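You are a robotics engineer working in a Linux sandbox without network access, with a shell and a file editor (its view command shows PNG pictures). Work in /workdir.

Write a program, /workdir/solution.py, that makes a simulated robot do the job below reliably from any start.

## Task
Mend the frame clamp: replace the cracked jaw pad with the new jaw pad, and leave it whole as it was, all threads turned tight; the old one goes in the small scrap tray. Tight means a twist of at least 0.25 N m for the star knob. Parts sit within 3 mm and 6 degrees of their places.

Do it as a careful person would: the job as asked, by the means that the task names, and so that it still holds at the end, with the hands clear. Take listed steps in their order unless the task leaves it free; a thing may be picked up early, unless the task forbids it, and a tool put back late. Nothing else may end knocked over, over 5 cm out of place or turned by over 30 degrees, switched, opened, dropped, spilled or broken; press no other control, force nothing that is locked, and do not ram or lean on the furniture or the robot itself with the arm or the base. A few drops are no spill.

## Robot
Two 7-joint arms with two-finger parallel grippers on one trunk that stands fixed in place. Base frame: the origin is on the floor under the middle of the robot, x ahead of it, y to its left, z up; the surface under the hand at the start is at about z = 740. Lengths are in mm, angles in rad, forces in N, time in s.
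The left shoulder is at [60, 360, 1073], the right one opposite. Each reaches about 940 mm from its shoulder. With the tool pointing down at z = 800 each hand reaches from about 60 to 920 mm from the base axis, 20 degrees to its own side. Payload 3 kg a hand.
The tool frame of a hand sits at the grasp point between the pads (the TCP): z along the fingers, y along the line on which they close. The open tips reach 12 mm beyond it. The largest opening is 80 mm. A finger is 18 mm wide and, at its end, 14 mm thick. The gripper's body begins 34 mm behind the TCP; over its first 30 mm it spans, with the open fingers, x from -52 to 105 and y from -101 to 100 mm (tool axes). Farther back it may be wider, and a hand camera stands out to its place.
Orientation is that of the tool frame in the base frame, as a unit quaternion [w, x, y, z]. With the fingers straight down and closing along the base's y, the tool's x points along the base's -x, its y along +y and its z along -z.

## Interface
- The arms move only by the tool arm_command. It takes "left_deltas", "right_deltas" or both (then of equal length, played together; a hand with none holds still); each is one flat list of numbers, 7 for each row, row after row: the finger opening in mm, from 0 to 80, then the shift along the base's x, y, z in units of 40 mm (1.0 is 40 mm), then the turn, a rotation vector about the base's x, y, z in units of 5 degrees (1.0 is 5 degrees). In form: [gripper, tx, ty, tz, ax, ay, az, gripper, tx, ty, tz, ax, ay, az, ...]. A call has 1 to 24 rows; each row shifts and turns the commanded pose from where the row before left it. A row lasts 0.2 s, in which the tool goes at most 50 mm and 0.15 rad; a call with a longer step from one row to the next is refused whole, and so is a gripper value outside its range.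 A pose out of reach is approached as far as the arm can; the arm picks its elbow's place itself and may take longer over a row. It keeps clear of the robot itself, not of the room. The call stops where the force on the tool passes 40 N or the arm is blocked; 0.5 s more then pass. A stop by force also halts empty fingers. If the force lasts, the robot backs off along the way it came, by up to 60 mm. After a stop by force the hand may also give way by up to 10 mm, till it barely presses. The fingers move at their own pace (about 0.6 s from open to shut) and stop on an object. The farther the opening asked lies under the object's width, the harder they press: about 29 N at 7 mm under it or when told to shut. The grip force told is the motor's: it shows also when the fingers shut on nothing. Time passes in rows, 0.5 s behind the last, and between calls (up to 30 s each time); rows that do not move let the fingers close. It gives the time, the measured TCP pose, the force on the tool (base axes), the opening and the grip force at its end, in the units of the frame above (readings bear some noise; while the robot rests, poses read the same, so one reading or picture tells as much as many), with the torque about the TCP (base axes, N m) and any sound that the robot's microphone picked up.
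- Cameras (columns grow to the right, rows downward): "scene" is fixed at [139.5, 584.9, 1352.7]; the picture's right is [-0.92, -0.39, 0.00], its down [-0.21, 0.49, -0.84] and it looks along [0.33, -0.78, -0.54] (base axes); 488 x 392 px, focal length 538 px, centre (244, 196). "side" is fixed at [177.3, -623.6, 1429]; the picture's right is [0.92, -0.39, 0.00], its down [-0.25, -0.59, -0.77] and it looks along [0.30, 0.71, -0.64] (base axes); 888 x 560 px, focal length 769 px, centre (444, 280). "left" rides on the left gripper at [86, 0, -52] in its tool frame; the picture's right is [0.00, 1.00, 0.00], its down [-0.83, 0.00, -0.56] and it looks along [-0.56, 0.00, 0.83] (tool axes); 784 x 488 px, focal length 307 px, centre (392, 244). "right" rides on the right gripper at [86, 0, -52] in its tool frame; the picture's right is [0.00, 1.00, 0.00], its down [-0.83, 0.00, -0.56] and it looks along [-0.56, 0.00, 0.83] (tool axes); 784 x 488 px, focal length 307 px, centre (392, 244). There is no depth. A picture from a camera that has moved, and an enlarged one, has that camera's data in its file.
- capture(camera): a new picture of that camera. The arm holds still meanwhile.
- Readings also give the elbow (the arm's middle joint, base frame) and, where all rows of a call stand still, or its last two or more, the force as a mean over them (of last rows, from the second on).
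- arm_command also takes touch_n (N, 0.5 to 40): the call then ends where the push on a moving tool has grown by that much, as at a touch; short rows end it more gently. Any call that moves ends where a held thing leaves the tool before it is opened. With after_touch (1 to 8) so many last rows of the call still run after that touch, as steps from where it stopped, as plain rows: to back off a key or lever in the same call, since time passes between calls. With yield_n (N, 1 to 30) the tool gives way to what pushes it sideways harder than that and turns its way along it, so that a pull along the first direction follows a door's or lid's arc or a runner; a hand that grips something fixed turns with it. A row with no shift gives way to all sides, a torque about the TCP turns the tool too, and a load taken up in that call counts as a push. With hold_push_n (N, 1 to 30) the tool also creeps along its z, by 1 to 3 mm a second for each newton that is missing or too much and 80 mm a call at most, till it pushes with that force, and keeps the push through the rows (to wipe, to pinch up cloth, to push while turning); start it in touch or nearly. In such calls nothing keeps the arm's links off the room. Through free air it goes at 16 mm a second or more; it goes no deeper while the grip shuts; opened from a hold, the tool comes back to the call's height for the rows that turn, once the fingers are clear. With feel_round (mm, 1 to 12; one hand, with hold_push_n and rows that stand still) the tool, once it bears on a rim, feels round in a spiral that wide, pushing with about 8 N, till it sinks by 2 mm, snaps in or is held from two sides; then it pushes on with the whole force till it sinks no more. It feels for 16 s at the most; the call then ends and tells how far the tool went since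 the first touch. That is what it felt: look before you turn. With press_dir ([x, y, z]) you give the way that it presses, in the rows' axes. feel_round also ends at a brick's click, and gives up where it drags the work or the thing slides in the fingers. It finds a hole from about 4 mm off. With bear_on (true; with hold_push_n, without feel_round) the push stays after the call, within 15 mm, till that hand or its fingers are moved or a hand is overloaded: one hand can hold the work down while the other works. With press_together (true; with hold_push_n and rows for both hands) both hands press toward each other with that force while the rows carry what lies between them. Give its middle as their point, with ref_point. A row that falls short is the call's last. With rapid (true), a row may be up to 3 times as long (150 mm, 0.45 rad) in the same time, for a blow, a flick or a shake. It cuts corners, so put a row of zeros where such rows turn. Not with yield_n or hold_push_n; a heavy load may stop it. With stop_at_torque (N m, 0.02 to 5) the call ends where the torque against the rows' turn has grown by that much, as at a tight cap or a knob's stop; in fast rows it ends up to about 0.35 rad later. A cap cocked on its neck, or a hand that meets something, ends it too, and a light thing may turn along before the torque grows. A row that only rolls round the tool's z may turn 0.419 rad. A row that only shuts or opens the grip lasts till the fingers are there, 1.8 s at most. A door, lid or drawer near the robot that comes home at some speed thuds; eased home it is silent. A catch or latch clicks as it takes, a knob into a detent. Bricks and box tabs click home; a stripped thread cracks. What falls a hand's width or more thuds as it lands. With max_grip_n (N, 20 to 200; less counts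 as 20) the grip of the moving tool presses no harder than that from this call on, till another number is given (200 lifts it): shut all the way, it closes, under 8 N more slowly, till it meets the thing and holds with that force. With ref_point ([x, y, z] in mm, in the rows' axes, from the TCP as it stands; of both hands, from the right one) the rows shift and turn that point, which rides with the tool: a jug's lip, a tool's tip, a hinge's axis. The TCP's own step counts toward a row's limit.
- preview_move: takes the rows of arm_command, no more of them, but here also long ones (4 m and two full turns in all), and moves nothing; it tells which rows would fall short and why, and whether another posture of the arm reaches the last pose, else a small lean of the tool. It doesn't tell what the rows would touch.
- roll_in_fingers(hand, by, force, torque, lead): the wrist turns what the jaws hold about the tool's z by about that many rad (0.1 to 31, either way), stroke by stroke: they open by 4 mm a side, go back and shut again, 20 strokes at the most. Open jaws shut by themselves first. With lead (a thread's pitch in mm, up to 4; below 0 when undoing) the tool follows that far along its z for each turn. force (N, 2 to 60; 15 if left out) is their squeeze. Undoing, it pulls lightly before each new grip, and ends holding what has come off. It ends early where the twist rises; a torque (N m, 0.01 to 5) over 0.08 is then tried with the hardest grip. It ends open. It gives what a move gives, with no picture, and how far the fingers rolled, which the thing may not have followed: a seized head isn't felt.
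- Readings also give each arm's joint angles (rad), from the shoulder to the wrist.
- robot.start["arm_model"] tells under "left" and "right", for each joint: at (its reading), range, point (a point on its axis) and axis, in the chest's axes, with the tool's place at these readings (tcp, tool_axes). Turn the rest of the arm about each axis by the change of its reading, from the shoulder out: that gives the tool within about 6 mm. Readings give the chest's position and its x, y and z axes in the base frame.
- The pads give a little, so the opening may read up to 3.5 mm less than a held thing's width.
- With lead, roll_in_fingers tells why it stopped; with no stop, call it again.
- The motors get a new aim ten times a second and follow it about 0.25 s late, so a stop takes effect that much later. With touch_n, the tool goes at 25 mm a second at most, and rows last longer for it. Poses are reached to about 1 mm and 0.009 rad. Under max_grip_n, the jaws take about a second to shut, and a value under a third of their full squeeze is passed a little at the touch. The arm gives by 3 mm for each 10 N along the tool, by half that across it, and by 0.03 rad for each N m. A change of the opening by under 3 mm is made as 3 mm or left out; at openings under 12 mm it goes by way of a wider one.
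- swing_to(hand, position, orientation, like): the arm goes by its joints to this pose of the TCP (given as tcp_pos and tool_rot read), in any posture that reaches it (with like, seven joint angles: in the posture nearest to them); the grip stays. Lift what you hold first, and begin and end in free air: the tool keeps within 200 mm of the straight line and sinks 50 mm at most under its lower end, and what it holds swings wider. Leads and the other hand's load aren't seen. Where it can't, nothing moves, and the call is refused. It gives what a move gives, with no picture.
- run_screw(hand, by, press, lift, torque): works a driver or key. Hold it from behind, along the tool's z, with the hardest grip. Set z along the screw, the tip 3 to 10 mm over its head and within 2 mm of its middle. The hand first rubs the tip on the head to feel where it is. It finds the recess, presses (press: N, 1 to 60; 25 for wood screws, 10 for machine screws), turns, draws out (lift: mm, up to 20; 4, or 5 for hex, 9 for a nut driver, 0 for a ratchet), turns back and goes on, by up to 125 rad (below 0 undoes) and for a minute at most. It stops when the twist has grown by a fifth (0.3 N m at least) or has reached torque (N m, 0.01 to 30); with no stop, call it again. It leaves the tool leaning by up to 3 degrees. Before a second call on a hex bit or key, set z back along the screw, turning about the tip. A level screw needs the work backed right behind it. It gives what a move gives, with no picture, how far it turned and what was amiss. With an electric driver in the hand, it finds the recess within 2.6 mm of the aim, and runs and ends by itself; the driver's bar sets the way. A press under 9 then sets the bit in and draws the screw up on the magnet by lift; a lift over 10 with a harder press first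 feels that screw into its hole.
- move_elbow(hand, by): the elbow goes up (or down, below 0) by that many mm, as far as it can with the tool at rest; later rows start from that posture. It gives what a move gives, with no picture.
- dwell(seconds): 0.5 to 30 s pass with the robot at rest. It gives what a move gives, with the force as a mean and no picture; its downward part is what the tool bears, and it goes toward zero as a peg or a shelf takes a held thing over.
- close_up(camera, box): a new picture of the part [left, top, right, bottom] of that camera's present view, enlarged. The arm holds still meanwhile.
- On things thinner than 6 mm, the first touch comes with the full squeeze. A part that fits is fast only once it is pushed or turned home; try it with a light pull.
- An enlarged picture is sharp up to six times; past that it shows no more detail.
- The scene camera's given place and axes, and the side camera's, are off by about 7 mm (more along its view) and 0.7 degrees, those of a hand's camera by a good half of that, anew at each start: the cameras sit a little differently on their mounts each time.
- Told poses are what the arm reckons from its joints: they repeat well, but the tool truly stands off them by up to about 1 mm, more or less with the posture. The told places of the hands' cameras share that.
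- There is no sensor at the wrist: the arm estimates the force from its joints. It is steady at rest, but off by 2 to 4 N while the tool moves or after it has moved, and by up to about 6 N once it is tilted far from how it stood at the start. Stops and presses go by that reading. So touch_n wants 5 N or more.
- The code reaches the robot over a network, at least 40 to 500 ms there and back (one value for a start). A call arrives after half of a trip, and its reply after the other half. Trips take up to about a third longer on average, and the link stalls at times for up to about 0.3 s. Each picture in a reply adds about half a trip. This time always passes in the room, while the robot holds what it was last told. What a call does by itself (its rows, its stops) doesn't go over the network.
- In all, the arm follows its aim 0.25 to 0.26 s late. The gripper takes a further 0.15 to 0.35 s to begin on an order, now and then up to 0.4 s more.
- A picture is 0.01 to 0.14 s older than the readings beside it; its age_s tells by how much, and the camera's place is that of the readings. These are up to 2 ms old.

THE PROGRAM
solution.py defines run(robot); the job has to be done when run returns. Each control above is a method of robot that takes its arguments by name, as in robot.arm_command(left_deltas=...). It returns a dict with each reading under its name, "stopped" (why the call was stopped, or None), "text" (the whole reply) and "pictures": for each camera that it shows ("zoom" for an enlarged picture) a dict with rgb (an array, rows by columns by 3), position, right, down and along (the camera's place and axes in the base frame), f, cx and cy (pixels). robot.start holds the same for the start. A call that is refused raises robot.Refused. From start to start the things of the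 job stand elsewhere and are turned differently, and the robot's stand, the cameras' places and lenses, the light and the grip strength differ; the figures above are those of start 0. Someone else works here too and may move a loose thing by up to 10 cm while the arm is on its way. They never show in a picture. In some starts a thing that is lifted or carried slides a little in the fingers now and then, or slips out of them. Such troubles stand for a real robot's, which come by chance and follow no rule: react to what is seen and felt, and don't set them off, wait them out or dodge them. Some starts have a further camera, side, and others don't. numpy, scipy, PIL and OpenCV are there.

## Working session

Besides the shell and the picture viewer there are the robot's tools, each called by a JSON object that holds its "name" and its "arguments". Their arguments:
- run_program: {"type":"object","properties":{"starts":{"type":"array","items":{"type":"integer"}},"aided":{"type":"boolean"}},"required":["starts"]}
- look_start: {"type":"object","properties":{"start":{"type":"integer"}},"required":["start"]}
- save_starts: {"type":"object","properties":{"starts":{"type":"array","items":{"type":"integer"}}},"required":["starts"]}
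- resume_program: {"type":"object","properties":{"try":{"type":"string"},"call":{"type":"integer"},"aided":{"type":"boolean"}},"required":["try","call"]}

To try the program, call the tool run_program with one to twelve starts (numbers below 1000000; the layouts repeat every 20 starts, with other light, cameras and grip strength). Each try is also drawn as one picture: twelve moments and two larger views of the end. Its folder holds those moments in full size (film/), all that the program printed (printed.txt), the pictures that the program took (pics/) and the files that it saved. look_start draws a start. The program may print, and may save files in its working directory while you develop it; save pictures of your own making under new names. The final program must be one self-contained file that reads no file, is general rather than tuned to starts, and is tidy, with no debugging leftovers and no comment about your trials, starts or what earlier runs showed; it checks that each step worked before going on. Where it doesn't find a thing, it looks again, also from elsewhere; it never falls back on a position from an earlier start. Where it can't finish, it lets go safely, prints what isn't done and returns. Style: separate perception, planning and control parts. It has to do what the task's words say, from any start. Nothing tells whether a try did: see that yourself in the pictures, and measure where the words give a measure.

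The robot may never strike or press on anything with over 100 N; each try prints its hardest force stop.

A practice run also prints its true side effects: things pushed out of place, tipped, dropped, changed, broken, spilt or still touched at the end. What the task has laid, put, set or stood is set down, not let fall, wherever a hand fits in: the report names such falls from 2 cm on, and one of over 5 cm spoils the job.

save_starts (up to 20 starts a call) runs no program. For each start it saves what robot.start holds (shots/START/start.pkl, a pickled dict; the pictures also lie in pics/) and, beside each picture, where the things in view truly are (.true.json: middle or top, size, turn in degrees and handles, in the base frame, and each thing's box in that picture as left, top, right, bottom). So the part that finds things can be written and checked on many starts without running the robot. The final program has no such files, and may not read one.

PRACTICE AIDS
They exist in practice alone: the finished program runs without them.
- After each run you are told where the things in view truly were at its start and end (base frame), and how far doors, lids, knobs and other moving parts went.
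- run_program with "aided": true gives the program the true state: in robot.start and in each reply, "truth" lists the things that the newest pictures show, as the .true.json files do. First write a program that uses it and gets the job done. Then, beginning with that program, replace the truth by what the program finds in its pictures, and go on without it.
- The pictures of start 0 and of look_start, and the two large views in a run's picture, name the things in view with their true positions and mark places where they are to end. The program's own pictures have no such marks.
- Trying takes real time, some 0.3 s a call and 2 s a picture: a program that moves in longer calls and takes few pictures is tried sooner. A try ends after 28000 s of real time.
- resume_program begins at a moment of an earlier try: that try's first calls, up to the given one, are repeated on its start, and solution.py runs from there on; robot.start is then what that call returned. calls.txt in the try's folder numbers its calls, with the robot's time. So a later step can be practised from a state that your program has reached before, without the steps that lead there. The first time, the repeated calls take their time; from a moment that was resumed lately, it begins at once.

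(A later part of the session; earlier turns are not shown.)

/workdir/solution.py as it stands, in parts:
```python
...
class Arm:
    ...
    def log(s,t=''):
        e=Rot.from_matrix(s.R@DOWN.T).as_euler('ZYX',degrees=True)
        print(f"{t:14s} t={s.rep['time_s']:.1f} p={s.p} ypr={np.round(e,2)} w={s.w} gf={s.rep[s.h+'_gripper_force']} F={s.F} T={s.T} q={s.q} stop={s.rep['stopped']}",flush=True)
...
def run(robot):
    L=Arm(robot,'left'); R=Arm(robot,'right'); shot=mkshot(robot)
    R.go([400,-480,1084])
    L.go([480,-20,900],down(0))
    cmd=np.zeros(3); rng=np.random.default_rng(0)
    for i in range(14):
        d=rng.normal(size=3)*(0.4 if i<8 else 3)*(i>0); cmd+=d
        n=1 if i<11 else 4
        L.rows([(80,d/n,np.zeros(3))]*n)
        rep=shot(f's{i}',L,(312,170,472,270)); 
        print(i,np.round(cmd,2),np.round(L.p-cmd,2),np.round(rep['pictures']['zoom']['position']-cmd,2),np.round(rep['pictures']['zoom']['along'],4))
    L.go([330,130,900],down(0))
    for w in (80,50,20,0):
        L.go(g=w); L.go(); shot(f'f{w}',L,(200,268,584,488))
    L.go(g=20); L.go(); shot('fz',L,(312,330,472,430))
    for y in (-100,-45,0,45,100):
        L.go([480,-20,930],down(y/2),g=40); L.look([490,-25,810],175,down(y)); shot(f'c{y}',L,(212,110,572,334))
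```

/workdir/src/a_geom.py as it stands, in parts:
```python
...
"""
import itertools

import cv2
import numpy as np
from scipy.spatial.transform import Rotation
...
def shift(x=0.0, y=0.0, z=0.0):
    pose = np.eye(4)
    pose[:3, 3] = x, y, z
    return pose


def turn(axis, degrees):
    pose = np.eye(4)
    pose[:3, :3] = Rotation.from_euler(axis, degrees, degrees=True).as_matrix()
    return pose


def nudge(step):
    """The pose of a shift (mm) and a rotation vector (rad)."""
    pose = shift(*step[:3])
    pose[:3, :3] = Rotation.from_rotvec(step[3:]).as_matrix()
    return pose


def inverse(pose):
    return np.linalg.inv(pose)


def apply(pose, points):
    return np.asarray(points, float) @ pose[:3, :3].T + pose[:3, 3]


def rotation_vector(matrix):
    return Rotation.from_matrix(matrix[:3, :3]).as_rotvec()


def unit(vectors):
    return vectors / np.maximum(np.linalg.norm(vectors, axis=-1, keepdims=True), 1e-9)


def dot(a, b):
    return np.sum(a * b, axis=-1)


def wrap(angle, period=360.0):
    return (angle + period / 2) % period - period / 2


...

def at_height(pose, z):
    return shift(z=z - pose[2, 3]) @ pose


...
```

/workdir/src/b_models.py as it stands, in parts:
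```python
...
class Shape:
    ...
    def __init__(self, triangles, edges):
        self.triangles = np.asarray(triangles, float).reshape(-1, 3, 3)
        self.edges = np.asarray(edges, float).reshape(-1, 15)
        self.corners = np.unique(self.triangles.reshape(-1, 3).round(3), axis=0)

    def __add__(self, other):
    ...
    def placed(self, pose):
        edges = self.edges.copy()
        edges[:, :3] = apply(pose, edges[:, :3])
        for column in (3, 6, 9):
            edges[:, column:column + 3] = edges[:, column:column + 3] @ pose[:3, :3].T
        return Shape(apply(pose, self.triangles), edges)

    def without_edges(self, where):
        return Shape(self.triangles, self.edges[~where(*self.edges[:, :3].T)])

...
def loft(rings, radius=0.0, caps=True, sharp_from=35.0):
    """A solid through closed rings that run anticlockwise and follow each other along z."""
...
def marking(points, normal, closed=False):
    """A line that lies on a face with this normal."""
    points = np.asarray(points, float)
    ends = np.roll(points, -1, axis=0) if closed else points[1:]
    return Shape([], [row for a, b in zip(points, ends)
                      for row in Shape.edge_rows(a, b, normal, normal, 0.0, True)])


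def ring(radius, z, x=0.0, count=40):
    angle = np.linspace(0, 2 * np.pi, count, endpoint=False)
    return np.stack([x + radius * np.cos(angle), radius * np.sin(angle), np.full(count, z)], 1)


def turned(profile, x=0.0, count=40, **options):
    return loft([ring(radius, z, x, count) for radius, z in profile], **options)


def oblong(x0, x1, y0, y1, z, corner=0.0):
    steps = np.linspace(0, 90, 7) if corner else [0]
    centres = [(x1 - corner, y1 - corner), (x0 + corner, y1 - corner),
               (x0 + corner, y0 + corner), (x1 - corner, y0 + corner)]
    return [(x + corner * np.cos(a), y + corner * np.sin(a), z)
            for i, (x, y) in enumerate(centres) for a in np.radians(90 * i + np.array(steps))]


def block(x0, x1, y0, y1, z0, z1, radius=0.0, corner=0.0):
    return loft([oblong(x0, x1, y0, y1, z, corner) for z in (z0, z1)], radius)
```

```bash
cd /workdir; mkdir -p old; mv t[0-9]*.py e[0-9].py old/; cp -r src old/src0
python3 - <<'E'
import re
s=open('src/a_geom.py').read()
s=s.replace('''import itertools

''','''import itertools
from collections import namedtuple

''')
s=s.replace('''def inverse(pose):''','''def about(point, motion):
    """The same motion, made about a point."""
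    return shift(*point) @ motion @ shift(*-np.asarray(point, float))


def inverse(pose):''')
s=s.replace('''def at_height''','''def twist_between(a, b):
    """The angle of the turn that takes one pose to another."""
    return float(np.degrees(np.linalg.norm(rotation_vector(inverse(a) @ b))))


def lattice(*axes):
    return np.array(list(itertools.product(*axes)), float)


def at_height''')
open('src/a_geom.py','w').write(s)
s=open('src/b_models.py').read()
s=s.replace('''        self.corners = np.unique(self.triangles.reshape(-1, 3).round(3), axis=0)
''','''        self.points = self.edges[:, :3]
        self.middle = (self.points.min(0) + self.points.max(0)) / 2
''')
s=s.replace('''    return loft([oblong(x0, x1, y0, y1, z, corner) for z in (z0, z1)], radius)

''','''    return loft([oblong(x0, x1, y0, y1, z, corner) for z in (z0, z1)], radius)


def joined(shapes):
    return sum(shapes[1:], shapes[0])

''')
open('src/b_models.py','w').write(s)
E
cat > src/c_parts.py <<'E'
# The hand, in its tool frame.

DOWN = turn("y", 180)
MOUNT = shift(86.4, 0, -51.55) @ turn("z", 90) @ turn("x", -34.22)
HAND_FOCAL, HAND_PICTURE = 307.0, np.array([784.0, 488.0])
TIP = 12.4
FINGER = (loft([oblong(-10.5, 10.5, 16, 27, -26), oblong(-9, 9, 8, 15, -7)])
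          + block(-9, 9, 0, 14, -7, 12))


def finger_marks(opening):
    """The edges of the finger pads that the hand's camera sees best."""
    flank, back = (1, 0, 0), (0, 0, -1)
    lines = [(flank, (9.04, 9.23, -4.4), (9.04, 9.23, 7.6)),
             (flank, (9.04, 1.5, 9.61), (9.04, 8.2, 9.61)),
             (flank, (9.04, 2.0, -5.38), (9.04, 7.7, -5.38)),
             (back, (-8.47, 1.5, -5.38), (-8.47, 7.1, -5.38)),
             (back, (-7.5, 8.08, -5.38), (8.0, 8.08, -5.38))]
    return joined([marking([(x, side * (opening / 2 + y), z) for x, y, z in ends], normal)
                   for side in (1, -1) for normal, *ends in lines])


def hand_underside(opening, shut_to):
    """Points on the hand that may meet something, while the fingers go between two openings."""
    across = np.linspace(-9, 9, 7)
    finger = np.concatenate(
        [lattice(across, np.linspace(shut_to / 2 + 2, opening / 2 + 14, 9), [TIP]),
         lattice([-9, 9], np.linspace(shut_to / 2 + 2, opening / 2 + 14, 5), [-6, 0, 6])]
        + [lattice(across * 1.2, [opening / 2 + y], [z]) for y, z in ((17, -9), (22, -17), (27, -25))])
    return np.concatenate([finger, finger * (1, -1, 1),
                           lattice(np.linspace(-32, 105, 21), np.linspace(-102, 102, 31), [-32, -62]),
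                           lattice(np.linspace(-52, -36, 4), np.linspace(-102, 102, 31), [-41, -62])])


# The kit. A shape's origin is under its middle or its bolt hole; x runs from the stud to the pad.

PITCH = 1.25
STUD_TOP = 86.0
TRAY_FLOOR = 4.0
BOARD_THICKNESS = 9.0

Pinch = namedtuple("Pinch", "middle axis width rise spare")
Pinch.__doc__ = """A way to grip: the fingers close along `axis` on `middle`.

The grasp point lies `rise` behind the middle, and may lie `spare` farther back.
"""
Design = namedtuple("Design", "shape seat lead_in pinches rests twins")
Design.__doc__ = """What is known of a part.

`seat` is its pose on the lower jaw, which guides it over the last `lead_in` mm;
`rests` are the turns in which it can lie still; `twins` turn it into itself.
"""


def spins(step):
    return [turn("z", angle) for angle in np.arange(0, 360, step)]


def lower_jaw_shape():
    outer, inner = (24.0, 78.0, -24.7, 24.7), (27.6, 74.4, -20.9, 20.9)
    return joined([
        block(-48.9, 77.6, -25, 25, 0, 20, 2.5).without_edges(lambda x, y, z: z < 9),
        loft([oblong(*outer, 20), oblong(*outer, 29.55), oblong(*inner, 29.55),
              oblong(*inner, 20), oblong(*outer, 20)], 0.8, caps=False),
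        turned([(12.5, 20), (12.5, 52)], count=24),
        turned([(4, 52), (4, STUD_TOP - 3), (3.14, STUD_TOP)], count=16),
        turned([(9.54, 20), (9.54, 52)], -33.9, count=24),
        turned([(4.46, 52), (4.46, 65), (3.14, 68)], -33.9, count=16),
        turned([(12.93, -125), (12.93, -50)], count=24).placed(shift(z=23.85) @ turn("y", 90))])


def tray_shape():
    outer, inner = (-55, 55, -45, 45), (-52, 52, -42, 42)
    return loft([oblong(*outer, 0, 6), oblong(*outer, 28, 6), oblong(*inner, 28, 3),
                 oblong(*inner, TRAY_FLOOR, 3), oblong(*outer, 0, 6)], 1.0, caps=False)


def pad_design():
    groove = [(13.65 * u, 27.3 - 3.05 * (1 - u * u)) for u in np.linspace(1, -1, 9)]
    profile = [(-21.95, 0), (21.95, 0), (21.95, 30), (13.65, 30), *groove, (-13.65, 30), (-21.95, 30)]
    shape = loft([[(x, z, y) for x, z in profile] for y in (-19.95, 19.95)], 0.8).placed(turn("x", 90))
    pinches = [Pinch((0, 0, 15), (0, 1, 0), 39.9, 10, 4), Pinch((0, 0, 15), (1, 0, 0), 43.9, 10, 8)]
    rests = [np.eye(4), turn("x", 90), turn("y", 90), turn("x", 180)]
    return Design(shape, shift(51, 0, 20), 9.6, pinches, rests, spins(180))


def upper_jaw_design():
    arch = [(51 + 14.1 * u, 5.9 * (1 - u * u)) for u in np.linspace(-1, 1, 11)]
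    body = block(-50, 77.85, -21.95, 21.95, 0, 18, corner=8.1)
    shape = joined(
        [body.without_edges(lambda x, y, z: (z < 1) & (abs(x - 51) < 14.5))]
        + [marking(ring(radius, z, x, 20), (0, 0, z - 9), True)
           for x, radius in ((0, 4.67), (-34, 5.16)) for z in (0, 18)]
        + [marking([(x, side * 21.95, z) for x, z in arch], (0, side, 0)) for side in (1, -1)])
    pinches = [Pinch((14, 0, 9), (0, 1, 0), 43.9, 5, 5), Pinch((14, 0, 9), (0, 0, 1), 18, 8, 8)]
    rests = [np.eye(4), turn("x", 90), turn("x", -90), turn("x", 180)]
    return Design(shape, shift(z=52), STUD_TOP - 52, pinches, rests, [np.eye(4)])


def washer_design():
    shape = turned([(14.9, 0), (14.9, 6), (5.24, 6), (5.24, 0), (14.9, 0)], caps=False, radius=0.5)
    pinches = [Pinch((0, 0, 3), spin[:3, 0], 29.8, 10.5, 1.5) for spin in spins(15)[:12]]
    pinches.append(Pinch((0, 0, 3), (0, 0, 1), 6, 6, 6))
    twins = spins(15) + [spin @ about((0, 0, 3), turn("x", 180)) for spin in spins(15)]
    return Design(shape, shift(z=70), STUD_TOP - 70, pinches, [np.eye(4), turn("x", 90)], twins)


def knob_design():
    angle = np.linspace(0, 2 * np.pi, 60, endpoint=False)
    star = (22.5 + 2.5 * np.cos(5 * angle)) * np.array([np.cos(angle), np.sin(angle)])
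    rings = [np.column_stack([scale * star.T, np.full(60, z)])
             for scale, z in ((0.5, 11.9), (0.92, 12), (1, 15), (1, 24.9), (0.88, 28))]
    shape = loft(rings, sharp_from=45) + turned([(10.9, 0), (10.9, 11.9)])
    pinches = [Pinch(apply(spin, (2, 0, 20)), spin[:3, 0], 45.9, -2, 6) for spin in spins(72)]
    rests = [np.eye(4), turn("x", 180), turn("y", -47), turn("y", -90)]
    return Design(shape, shift(z=76), STUD_TOP - 76, pinches, rests, spins(72))


LOWER_JAW, TRAY = lower_jaw_shape(), tray_shape()
PAD, UPPER_JAW, WASHER, KNOB = pad_design(), upper_jaw_design(), washer_design(), knob_design()


E
python3 - <<'E'
s=open('/workdir/src/b_models.py').read()
s=s.replace('''    points = np.asarray(points, float)
    ends =''','''    points, normal = np.asarray(points, float), unit(np.asarray(normal, float))
    ends =''')
open('/workdir/src/b_models.py','w').write(s)
E
cat > src/d_percep.py <<'E'
# ============================================================ perception

FAINT_EDGE = 7.0
EDGE_SPREAD = 0.8

# How far a fit may move something: along x, y, z (mm), then about them (degrees).
MOUNT_SLACK = (3, 3, 3, 0.6, 0.6, 0.6)
ARM_SLACK = (0.3, 0.3, 0.3, 0.04, 0.04, 0.04)


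class Body:
    """A shape at a pose in the base frame, or in the tool frame if it rides with the hand."""

    def __init__(self, shape, pose=None, in_hand=False):
        self.shape, self.pose, self.in_hand = shape, pose, in_hand

    @property
    def middle(self):
        return apply(self.pose, self.shape.middle)

    @property
    def points(self):
        return apply(self.pose, self.shape.points)


class Camera:
    """Where a hand's camera truly sits, relative to where it is said to sit."""

    def __init__(self):
        self.correction = np.eye(4)


class View:
    """A picture of a hand's camera, with the fingers' opening at that moment."""

    def __init__(self, picture, camera, opening):
        self.rgb = picture["rgb"]
        self.f, self.centre = picture["f"], np.array([picture["cx"], picture["cy"]]) - 0.5
        axes = np.stack([picture[k] for k in ("right", "down", "along")], 1)
        self.told = shift(*picture["position"])
        self.told[:3, :3] = Rotation.from_matrix(axes).as_matrix()
        self.camera, self.opening, self.tool = camera, opening, self.told @ inverse(MOUNT)
        self.fingers = [Body(FINGER, turn("z", side) @ shift(y=opening / 2), True) for side in (0, 180)]
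        self.drift = np.eye(4)
        self.grain = max(0.8, 0.45 * self.f / HAND_FOCAL)
        self.image = cv2.GaussianBlur(np.sqrt(self.rgb.astype(np.float32) + 4) * 16, (0, 0), 0.8)

    def pose(self, in_hand=False):
        """The camera's pose in the base frame, or in the tool frame."""
        if in_hand:
            return MOUNT @ self.camera.correction
        return self.told @ self.drift @ self.camera.correction

    def seen(self, body):
        """A body's pose in the camera's frame."""
        return inverse(self.pose(body.in_hand)) @ body.pose

    def pixels(self, points):
        return self.centre + self.f * points[..., :2] / np.maximum(points[..., 2:], 1.0)

    def shows(self, pixels, margin=3):
        size = np.array(self.rgb.shape[1::-1])
        return np.all((pixels > margin) & (pixels < size - 1 - margin), axis=-1)

    def on_level(self, pixel, z):
        """The point at height z that a pixel shows."""
        pose = self.pose()
        ray = pose[:3, :3] @ np.append((np.asarray(pixel) - self.centre) / self.f, 1.0)
        return pose[:3, 3] + ray * (z - pose[2, 3]) / min(ray[2], -0.05)

    def scale_at(self, point):
        """Pixels for each mm at a point of the base frame."""
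        return self.f / max(apply(inverse(self.pose()), point)[2], 1.0)

    def silhouette(self, bodies):
        mask = np.zeros(self.rgb.shape[:2], np.uint8)
        triangles = covering(self, bodies)
        for corners in self.pixels(triangles[triangles[:, :, 2].min(1) > 5]).round().astype(np.int32):
            cv2.fillConvexPoly(mask, corners, 1)
        return mask.astype(bool)

    def tints(self):
        """For each pixel: log brightness, log of red over green, log of green over blue."""
        smooth = cv2.GaussianBlur(self.rgb.astype(np.float32), (0, 0), self.grain)
        red, green, blue = np.moveaxis(np.log(smooth + 8), 2, 0)
        return np.stack([green, red - green, green - blue], 2)

    def edge_maps(self, tolerance):
        """For each of eight directions, how clear an edge there is within some pixels."""
        smooth = cv2.GaussianBlur(self.image, (0, 0), 0.6 * self.grain)
        gx, gy = (cv2.Sobel(smooth, cv2.CV_32F, *order) * self.grain / 3 for order in ((1, 0), (0, 1)))
        xx, xy, yy = dot(gx, gx), dot(gx, gy), dot(gy, gy)
        clarity = (xx + yy) / (xx + yy + (1.5 * FAINT_EDGE) ** 2)
        disc = cv2.getStructuringElement(cv2.MORPH_ELLIPSE, (2 * int(tolerance / 2) + 1,) * 2)
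        maps = []
        for angle in np.arange(8) * np.pi / 8:
            c, s = float(np.cos(angle)), float(np.sin(angle))
            share = (c * c * xx + 2 * c * s * xy + s * s * yy) / (xx + yy + 1e-3)
            maps.append(cv2.GaussianBlur(cv2.dilate(clarity * share ** 4, disc), (0, 0), tolerance / 2))
        return np.stack(maps)


def covering(view, bodies):
    """The triangles of these bodies that face the camera, in its frame."""
    triangles = np.concatenate([np.zeros((0, 3, 3))]
                               + [apply(view.seen(body), body.shape.triangles) for body in bodies])
    a, b, c = triangles.transpose(1, 0, 2)
    return triangles[dot(np.cross(b - a, c - a), a) < 0]


def hidden(points, triangles, clear=1.2):
    """Which points lie behind one of the triangles, all in the camera's frame."""
    a, b, c = triangles.transpose(1, 0, 2)
    normals = np.cross(b - a, c - a)
    inside = (points @ np.cross(a, b).T <= 0) & (points @ np.cross(b, c).T <= 0)
    inside &= points @ np.cross(c, a).T <= 0
    i, k = np.nonzero(inside)
    share = dot(a[k], normals[k]) / np.minimum(dot(points[i], normals[k]), -1e-9)
    behind = (share > 0) & ((1 - share) * np.linalg.norm(points[i], axis=1) > clear)
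    return np.bincount(i[behind], minlength=len(points)) > 0


def visible_edges(view, body, others):
    """The edge points of a body that a view shows among the others, in the camera's frame.

    Gives the points, their directions, and the weight of each: the length
    that it stands for, halved where it is no outline.
    """
    pose = view.seen(body)
    edges = body.shape.edges
    sight = inverse(pose)[:3, 3] - edges[:, :3]
    front_a, front_b = dot(edges[:, 6:9], sight) > 0, dot(edges[:, 9:12], sight) > 0
    outline = front_a != front_b
    keep = outline | (front_a & (edges[:, 14] > 0))
    edges, sight, outline = edges[keep], unit(sight[keep]), outline[keep]
    along, radius = edges[:, 3:6], edges[:, 13:14]
    middle = unit(edges[:, 6:9] + edges[:, 9:12])
    across = np.cross(along, sight)
    length = edges[:, 12] * np.linalg.norm(across, axis=1)
    across = unit(across) * np.sign(dot(across, middle))[:, None]
    axis = edges[:, :3] - radius * middle / np.maximum(dot(middle, edges[:, 6:9]), 0.5)[:, None]
    points = apply(pose, axis + radius * np.where(outline[:, None], across, middle))
    keep = (points[:, 2] > 10) & view.shows(view.pixels(points)) & (length > 0.05)
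    if len(body.shape.triangles):
        keep[keep] = ~hidden(apply(pose, edges[keep, :3]), covering(view, [body]), 2.5)
        keep[keep] = ~hidden(points[keep], covering(view, [b for b in others if b is not body] + view.fingers))
    return points[keep], along[keep] @ pose[:3, :3].T, (length * np.where(outline, 1.0, 0.5))[keep]


def image_normals(view, points, along):
    tangent = unit(view.pixels(points + 0.1 * along) - view.pixels(points))
    return np.stack([-tangent[:, 1], tangent[:, 0]], 1)


def sweep(view, body, poses, shifts, maps, others=()):
    """Tries a body at each pose with each shift. Gives (score, pose) for each pose, best first."""
    results = []
    for pose in poses:
        points, along, weight = visible_edges(view, Body(body.shape, pose, body.in_hand),
                                              [other for other in others if other is not body])
        normals = image_normals(view, points, along)
        direction = np.round(np.arctan2(normals[:, 1], normals[:, 0]) * 8 / np.pi).astype(int) % 8
        pixels = view.pixels(points + (shifts @ view.pose(body.in_hand)[:3, :3])[:, None])
        u, v = np.moveaxis(np.clip(pixels.round().astype(int), 0, np.array(maps.shape[:0:-1]) - 1), 2, 0)
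        scores = maps[direction, v, u] @ weight / max(weight.sum(), 25.0)
        results.append((scores.max(), shift(*shifts[scores.argmax()]) @ pose))
    return sorted(results, key=lambda result: -result[0])


def find_edges(view, points, along, reach):
    """Looks across each model edge for an edge in the picture, up to `reach` mm away.

    Gives the normal of the plane through the camera and the edge that was
    found, and how clear that edge is (0 to 1).
    """
    pixels, normal = view.pixels(points), image_normals(view, points, along)
    tangent = np.stack([normal[:, 1], -normal[:, 0]], 1)
    span = np.maximum(reach * view.f / points[:, 2], 1.5)[:, None]
    pitch = view.grain / 2
    half = int(np.ceil(span.max() / pitch)) + 3
    steps = np.arange(-half, half + 1) * pitch
    line = pixels[:, None] + steps[None, :, None] * normal[:, None]
    profile = sum(cv2.remap(view.image, (line + side * view.grain * tangent[:, None]).astype(np.float32),
                            None, cv2.INTER_LINEAR, borderMode=cv2.BORDER_REPLICATE)
                  for side in (-2, -1, 0, 1, 2)) / 5
    change = np.linalg.norm(profile[:, 4:] - profile[:, :-4], axis=2)
    before, here, after = change[:, :-2], change[:, 1:-1], change[:, 2:]
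    steps = steps[3:-3]
    peak = (here >= before) & (here > after) & (np.abs(steps) <= span)
    merit = peak * here / (here + 3 * FAINT_EDGE) * np.exp(-0.7 * (steps / span) ** 2)
    rows, best = np.arange(len(points)), merit.argmax(1)
    before, here, after = before[rows, best], here[rows, best], after[rows, best]
    offset = steps[best] + pitch * 0.5 * (after - before) / np.maximum(2 * here - before - after, 1e-3)
    clarity = (merit[rows, best] > 0) * here ** 2 / (here ** 2 + FAINT_EDGE ** 2)
    found = pixels + np.clip(offset, -span[:, 0], span[:, 0])[:, None] * normal - view.centre
    return unit(np.column_stack([normal, -dot(found, normal) / view.f])), clarity


Sight = namedtuple("Sight", "view body points planes weight clarity")


def sight_edges(view, body, others, reach):
    """Pairs points on a body's edges (in its own frame) with the picture's edges near them."""
    points, along, weight = visible_edges(view, body, others)
    planes, clarity = find_edges(view, points, along, reach) if len(points) else (points, weight)
    return Sight(view, body, apply(inverse(view.seen(body)), points), planes, weight, clarity)


def motion_rows(planes, points, frame):
    """How the distances of points from planes change as a frame that carries them moves."""
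    return np.hstack([planes @ frame[:3, :3], np.cross(points - frame[:3, 3], planes) @ frame[:3, :3]])


def fit(views, slacks, others=(), reaches=(2.5, 1.5, 0.9, 0.6), gauges=()):
    """Moves each body in `slacks` until its edges lie on those in the pictures.

    `gauges` are views of the fingers; with them the camera's mount is fitted too.
    Gives each body's support: the share of its visible edges that the pictures confirm.
    """
    unknowns = dict(slacks)
    if gauges:
        unknowns[gauges[0].camera] = MOUNT_SLACK
    if len(views) > 1:
        unknowns.update({view: ARM_SLACK for view in views})
    column = {owner: 6 * i for i, owner in enumerate(unknowns)}
    sigma = np.concatenate([[*slack[:3], *np.radians(slack[3:])] for slack in unknowns.values()])
    stiffness, travelled = 1 / np.maximum(sigma, 1e-5) ** 2, np.zeros(len(sigma))
    pairs = [(view, body) for view in views for body in slacks]
    pairs += [(view, Body(finger_marks(view.opening), np.eye(4), True)) for view in gauges]
    everything = list(dict.fromkeys([*slacks, *others]))
    for reach in reaches:
        sights = [sight_edges(view, body, everything, reach) for view, body in pairs]
        for _ in range(4):
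            normal, pull = np.diag(stiffness), -stiffness * travelled
            for view, body, local, planes, weight, clarity in sights:
                points = apply(view.seen(body), local)
                miss = dot(planes, points)
                rows = np.zeros((len(points), len(sigma)))
                frame = inverse(view.pose(body.in_hand)) @ shift(*body.middle)
                by_camera = -motion_rows(planes, points, np.eye(4))
                for owner, change in ((body, motion_rows(planes, points, frame)), (view.camera, by_camera),
                                      (None if body.in_hand else view, by_camera)):
                    if owner in column:
                        rows[:, column[owner]:column[owner] + 6] = change
                trust = weight * clarity / (1 + (miss / (0.35 * reach)) ** 2) / EDGE_SPREAD ** 2
                normal += rows.T @ (rows * trust[:, None])
                pull -= rows.T @ (trust * miss)
            step = np.linalg.solve(normal, pull)
            travelled += step
            for owner, first in column.items():
                motion = nudge(step[first:first + 6])
                if isinstance(owner, Body):
                    owner.pose = about(owner.middle, motion) @ owner.pose
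                elif isinstance(owner, View):
                    owner.drift = owner.drift @ motion
                else:
                    owner.correction = owner.correction @ motion
    supports = {body: support([sight for sight in sights if sight.body is body]) for body in slacks}
    if gauges:
        supports[gauges[0].camera] = support(sights[-len(gauges):])
    return supports


def support(sights):
    confirmed = 0.0
    for view, body, local, planes, weight, clarity in sights:
        points = apply(view.seen(body), local)
        close = np.abs(dot(planes, points)) < np.maximum(0.4, 0.8 * points[:, 2] / view.f)
        confirmed += np.sum(weight * clarity * close)
    return confirmed / max(sum(sight.weight.sum() for sight in sights), 25.0)


def calibrate_on_fingers(gauges):
    """Finds the camera's mount from views of the fingers. Gives the support."""
    view, camera = gauges[-1], gauges[-1].camera
    camera.correction = np.eye(4)
    marks = Body(finger_marks(view.opening), in_hand=True)
    shifts = lattice(np.arange(-8, 8.1, 0.7), np.arange(-8, 8.1, 0.7), np.arange(-13, 13.1, 1.3))
    maps = view.edge_maps(0.7 * view.f / 90)
    _, pose = sweep(view, marks, [np.eye(4)], shifts @ MOUNT[:3, :3].T, maps)[0]
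    camera.correction = inverse(MOUNT) @ inverse(pose) @ MOUNT
    return fit([], {}, reaches=(1.5, 1.2, 0.8, 0.5), gauges=gauges)[camera]


E
cat > src/g_control.py <<'E'
# =============================================================== control

class Mishap(Exception):
    """A step did not go as planned; it can be tried again after a new look."""


class Hand:
    """One arm with its gripper and camera.

    Poses are those of the tool as the camera's told place implies them.
    `aim` is the pose last asked for, from which the next row starts.
    """

    def __init__(self, robot, side):
        self.robot, self.side = robot, side
        self.reach = Reach(side)
        self.camera, self.calibrated = Camera(), False
        self.offset, self.looks = np.zeros(3), 0
        self.read(robot.start)
        self.aim, self.doubt = self.pose.copy(), 1.0
        self.order = min(self.opening, 80.0)

    def read(self, reply):
        w, x, y, z = reply[f"{self.side}_tool_rot"]
        self.pose = shift(*(np.array(reply[f"{self.side}_tcp_pos"]) - self.offset))
        self.pose[:3, :3] = Rotation.from_quat([x, y, z, w]).as_matrix()
        self.force = np.array(reply[f"{self.side}_force"])
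        self.torque = np.array(reply[f"{self.side}_torque"])
        self.opening = reply[f"{self.side}_grip_width"]

    def follow(self, poses, **stops):
        """Runs the tool through poses, one row each. Tells whether it got to the end."""
        for first in range(0, len(poses), 24):
            path, rows = [self.aim, *poses[first:first + 24]], []
            for before, after in zip(path, path[1:]):
                rows += [self.order, *((after - before)[:3, 3] / 40),
                         *(np.degrees(rotation_vector(after @ inverse(before))) / 5)]
            reply = self.robot.arm_command(**{f"{self.side}_deltas": [float(v) for v in rows]}, **stops)
            self.read(reply)
            self.aim = path[-1].copy()
            if reply["stopped"]:
                self.aim, self.doubt = self.pose.copy(), 0.3
                return False
        return True

    def move(self, *waypoints, step=45.0, **stops):
        """Goes straight from each waypoint to the next. Tells whether it got to the end."""
        corners = [self.aim, *waypoints]
        return self.follow([pose for start, end in zip(corners, corners[1:])
                            for pose in self.reach.between(start, end, step)], **stops)

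    def go(self, *waypoints, step=45.0):
        """Moves through free air, and learns from the arrival where the rows start from."""
        if not self.move(*waypoints, step=step):
            raise Mishap(f"the {self.side} hand was stopped on its way")
        error = self.pose[:3, 3] - self.aim[:3, 3]
        if np.linalg.norm(error) > 4 or twist_between(self.pose, self.aim) > 3:
            self.aim, self.doubt = self.pose.copy(), 0.3
            raise Mishap(f"the {self.side} hand fell short of its aim")
        self.doubt += 0.01
        gain = self.doubt / (self.doubt + 0.11)
        self.aim = nudge([*(gain * error), 0, 0, 0]) @ self.aim
        self.aim[:3, :3] = self.aim[:3, :3] @ nudge(
            [0, 0, 0, *(gain * rotation_vector(inverse(self.aim) @ self.pose))])[:3, :3]
        self.doubt *= 1 - gain

    def set_fingers(self, opening):
        self.order = float(np.clip(opening, 0, 80))
        self.follow([self.aim])

    def look(self, points=None, margin=12.0):
        """Takes a picture, enlarged to these points of the base frame if any are given."""
        if points is None:
            picture = self.robot.capture(camera=self.side)["pictures"][self.side]
        else:
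            box = frame_box(apply(inverse(self.pose @ MOUNT @ self.camera.correction), points), margin)
            picture = self.robot.close_up(camera=self.side, box=box)["pictures"]["zoom"]
        view = View(picture, self.camera, self.opening)
        self.looks += 1
        change = (self.pose[:3, 3] - view.tool[:3, 3]) / min(self.looks, 12)
        self.offset += change
        self.aim = shift(*-change) @ self.aim
        self.pose = shift(*-change) @ self.pose
        return view


E
cat > src/f_plan.py <<'E'
# ============================================================== planning

class Reach:
    """Which tool poses one arm takes with ease, and how it goes between them."""

    SPAN = 790.0
    WRIST_PLAY = 140.0

    def __init__(self, side):
        self.sign = 1 if side == "left" else -1
        self.shoulder = np.array([60.0, 360.0 * self.sign, 1073.0])

    def easy_yaw(self, points):
        """The tool's yaw at which the wrist is in the middle of its play."""
        out = points - self.shoulder
        return np.degrees(np.arctan2(out[..., 1], out[..., 0])) - 44 * self.sign

    def wrist_turn(self, tools):
        yaw = np.degrees(np.arctan2(-tools[..., 0, 1], tools[..., 1, 1]))
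        return wrap(yaw - self.easy_yaw(tools[..., :3, 3]))

    def yaw(self, tools):
        return self.easy_yaw(tools[..., :3, 3]) + self.wrist_turn(tools)

    def between(self, start, end, step):
        """Poses along a straight line, with the wrist turning the way that it can."""
        yaws = self.yaw(start), self.yaw(end)
        upright = turn("z", -yaws[0]) @ start
        tilt = rotation_vector(turn("z", -yaws[1]) @ end @ inverse(upright))
        way = end[:3, 3] - start[:3, 3]
        angle = np.hypot(yaws[1] - yaws[0], np.degrees(np.linalg.norm(tilt)))
        count = int(np.ceil(max(np.linalg.norm(way) / step, angle / 8.0, 1)))
        poses = []
        for share in np.arange(1, count + 1) / count:
            pose = turn("z", yaws[0] + share * (yaws[1] - yaws[0])) @ nudge([0, 0, 0, *(share * tilt)]) @ upright
            pose[:3, 3] = start[:3, 3] + share * way
            poses.append(pose)
        return poses


def frame_box(points, margin):
    """The part of a hand camera's picture that holds these points of its frame."""
    depth = np.maximum(points[:, 2:], 30.0)
    pixels = HAND_PICTURE / 2 + HAND_FOCAL * points[:, :2] / depth
    low = np.clip((pixels - HAND_FOCAL * margin / depth).min(0), 0, HAND_PICTURE)
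    high = np.clip((pixels + HAND_FOCAL * margin / depth).max(0), 0, HAND_PICTURE)
    size = HAND_PICTURE * np.clip(((high - low) / HAND_PICTURE).max(), 1 / 5, 1)
    corner = np.clip((low + high - size) / 2, 0, HAND_PICTURE - size)
    return [int(round(value)) for value in (*corner, *(corner + size))]


def viewpoint(target, distance, yaw, pitch=0.0):
    """The tool pose at which the hand's camera looks at a point from that far."""
    tool = turn("z", yaw) @ turn("y", pitch) @ DOWN
    return shift(*(np.asarray(target) - apply(tool @ MOUNT, (0, 0, distance)))) @ tool


E
cat > x_collect.py <<'E'
import pickle
def run(robot):
    L,R=Hand(robot,'left'),Hand(robot,'right'); out={}
    tr={t['name']:t for t in robot.start['truth']}
    def keep(n,v):
        out[n]=(dict(rgb=v.rgb,f=v.f,cx=v.centre[0]+.5,cy=v.centre[1]+.5,position=v.told[:3,3],right=v.told[:3,0],down=v.told[:3,1],along=v.told[:3,2]),v.opening)
    R.go(at_height(R.aim,max(R.aim[2,3],1090)),shift(400,-500,1090)@DOWN)
    L.order=70
    L.go(at_height(L.aim,max(L.aim[2,3],1090)),shift(552,20,1094)@turn('y',28)@DOWN)
    v=L.look(); keep('survey',v)
    for w in (70,24):
        L.set_fingers(w); keep(f'f{w}',L.look(apply(L.pose,finger_marks(w).points),14))
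    R.order=70; R.set_fingers(70)
    for w in (70,24):
        R.set_fingers(w); keep(f'r{w}',R.look(apply(R.pose,finger_marks(w).points),14))
    L.order=80
    s=np.array(tr['thrust washer']['centre']); T=shift(s[0],s[1],749)@turn('z',90)
    pts=apply(T,lattice([-50,78],[-25,25],[10,104]))
    keep('far',L.look(pts,30))
    e=L.reach.easy_yaw(s)
    for i,y in enumerate((80,0,-80)):
        L.go(viewpoint([s[0],s[1]+10,805],200,e+y)); keep(f'c{i}',L.look(pts,10))
    pickle.dump((out,tr),open('data.pkl','wb'))
    print('done',robot.dwell(seconds=0.5)['time_s'])
E
cat src/[a-z]_*.py x_collect.py > solution.py; python3 -c "import solution"
```

```text
(no output)
```

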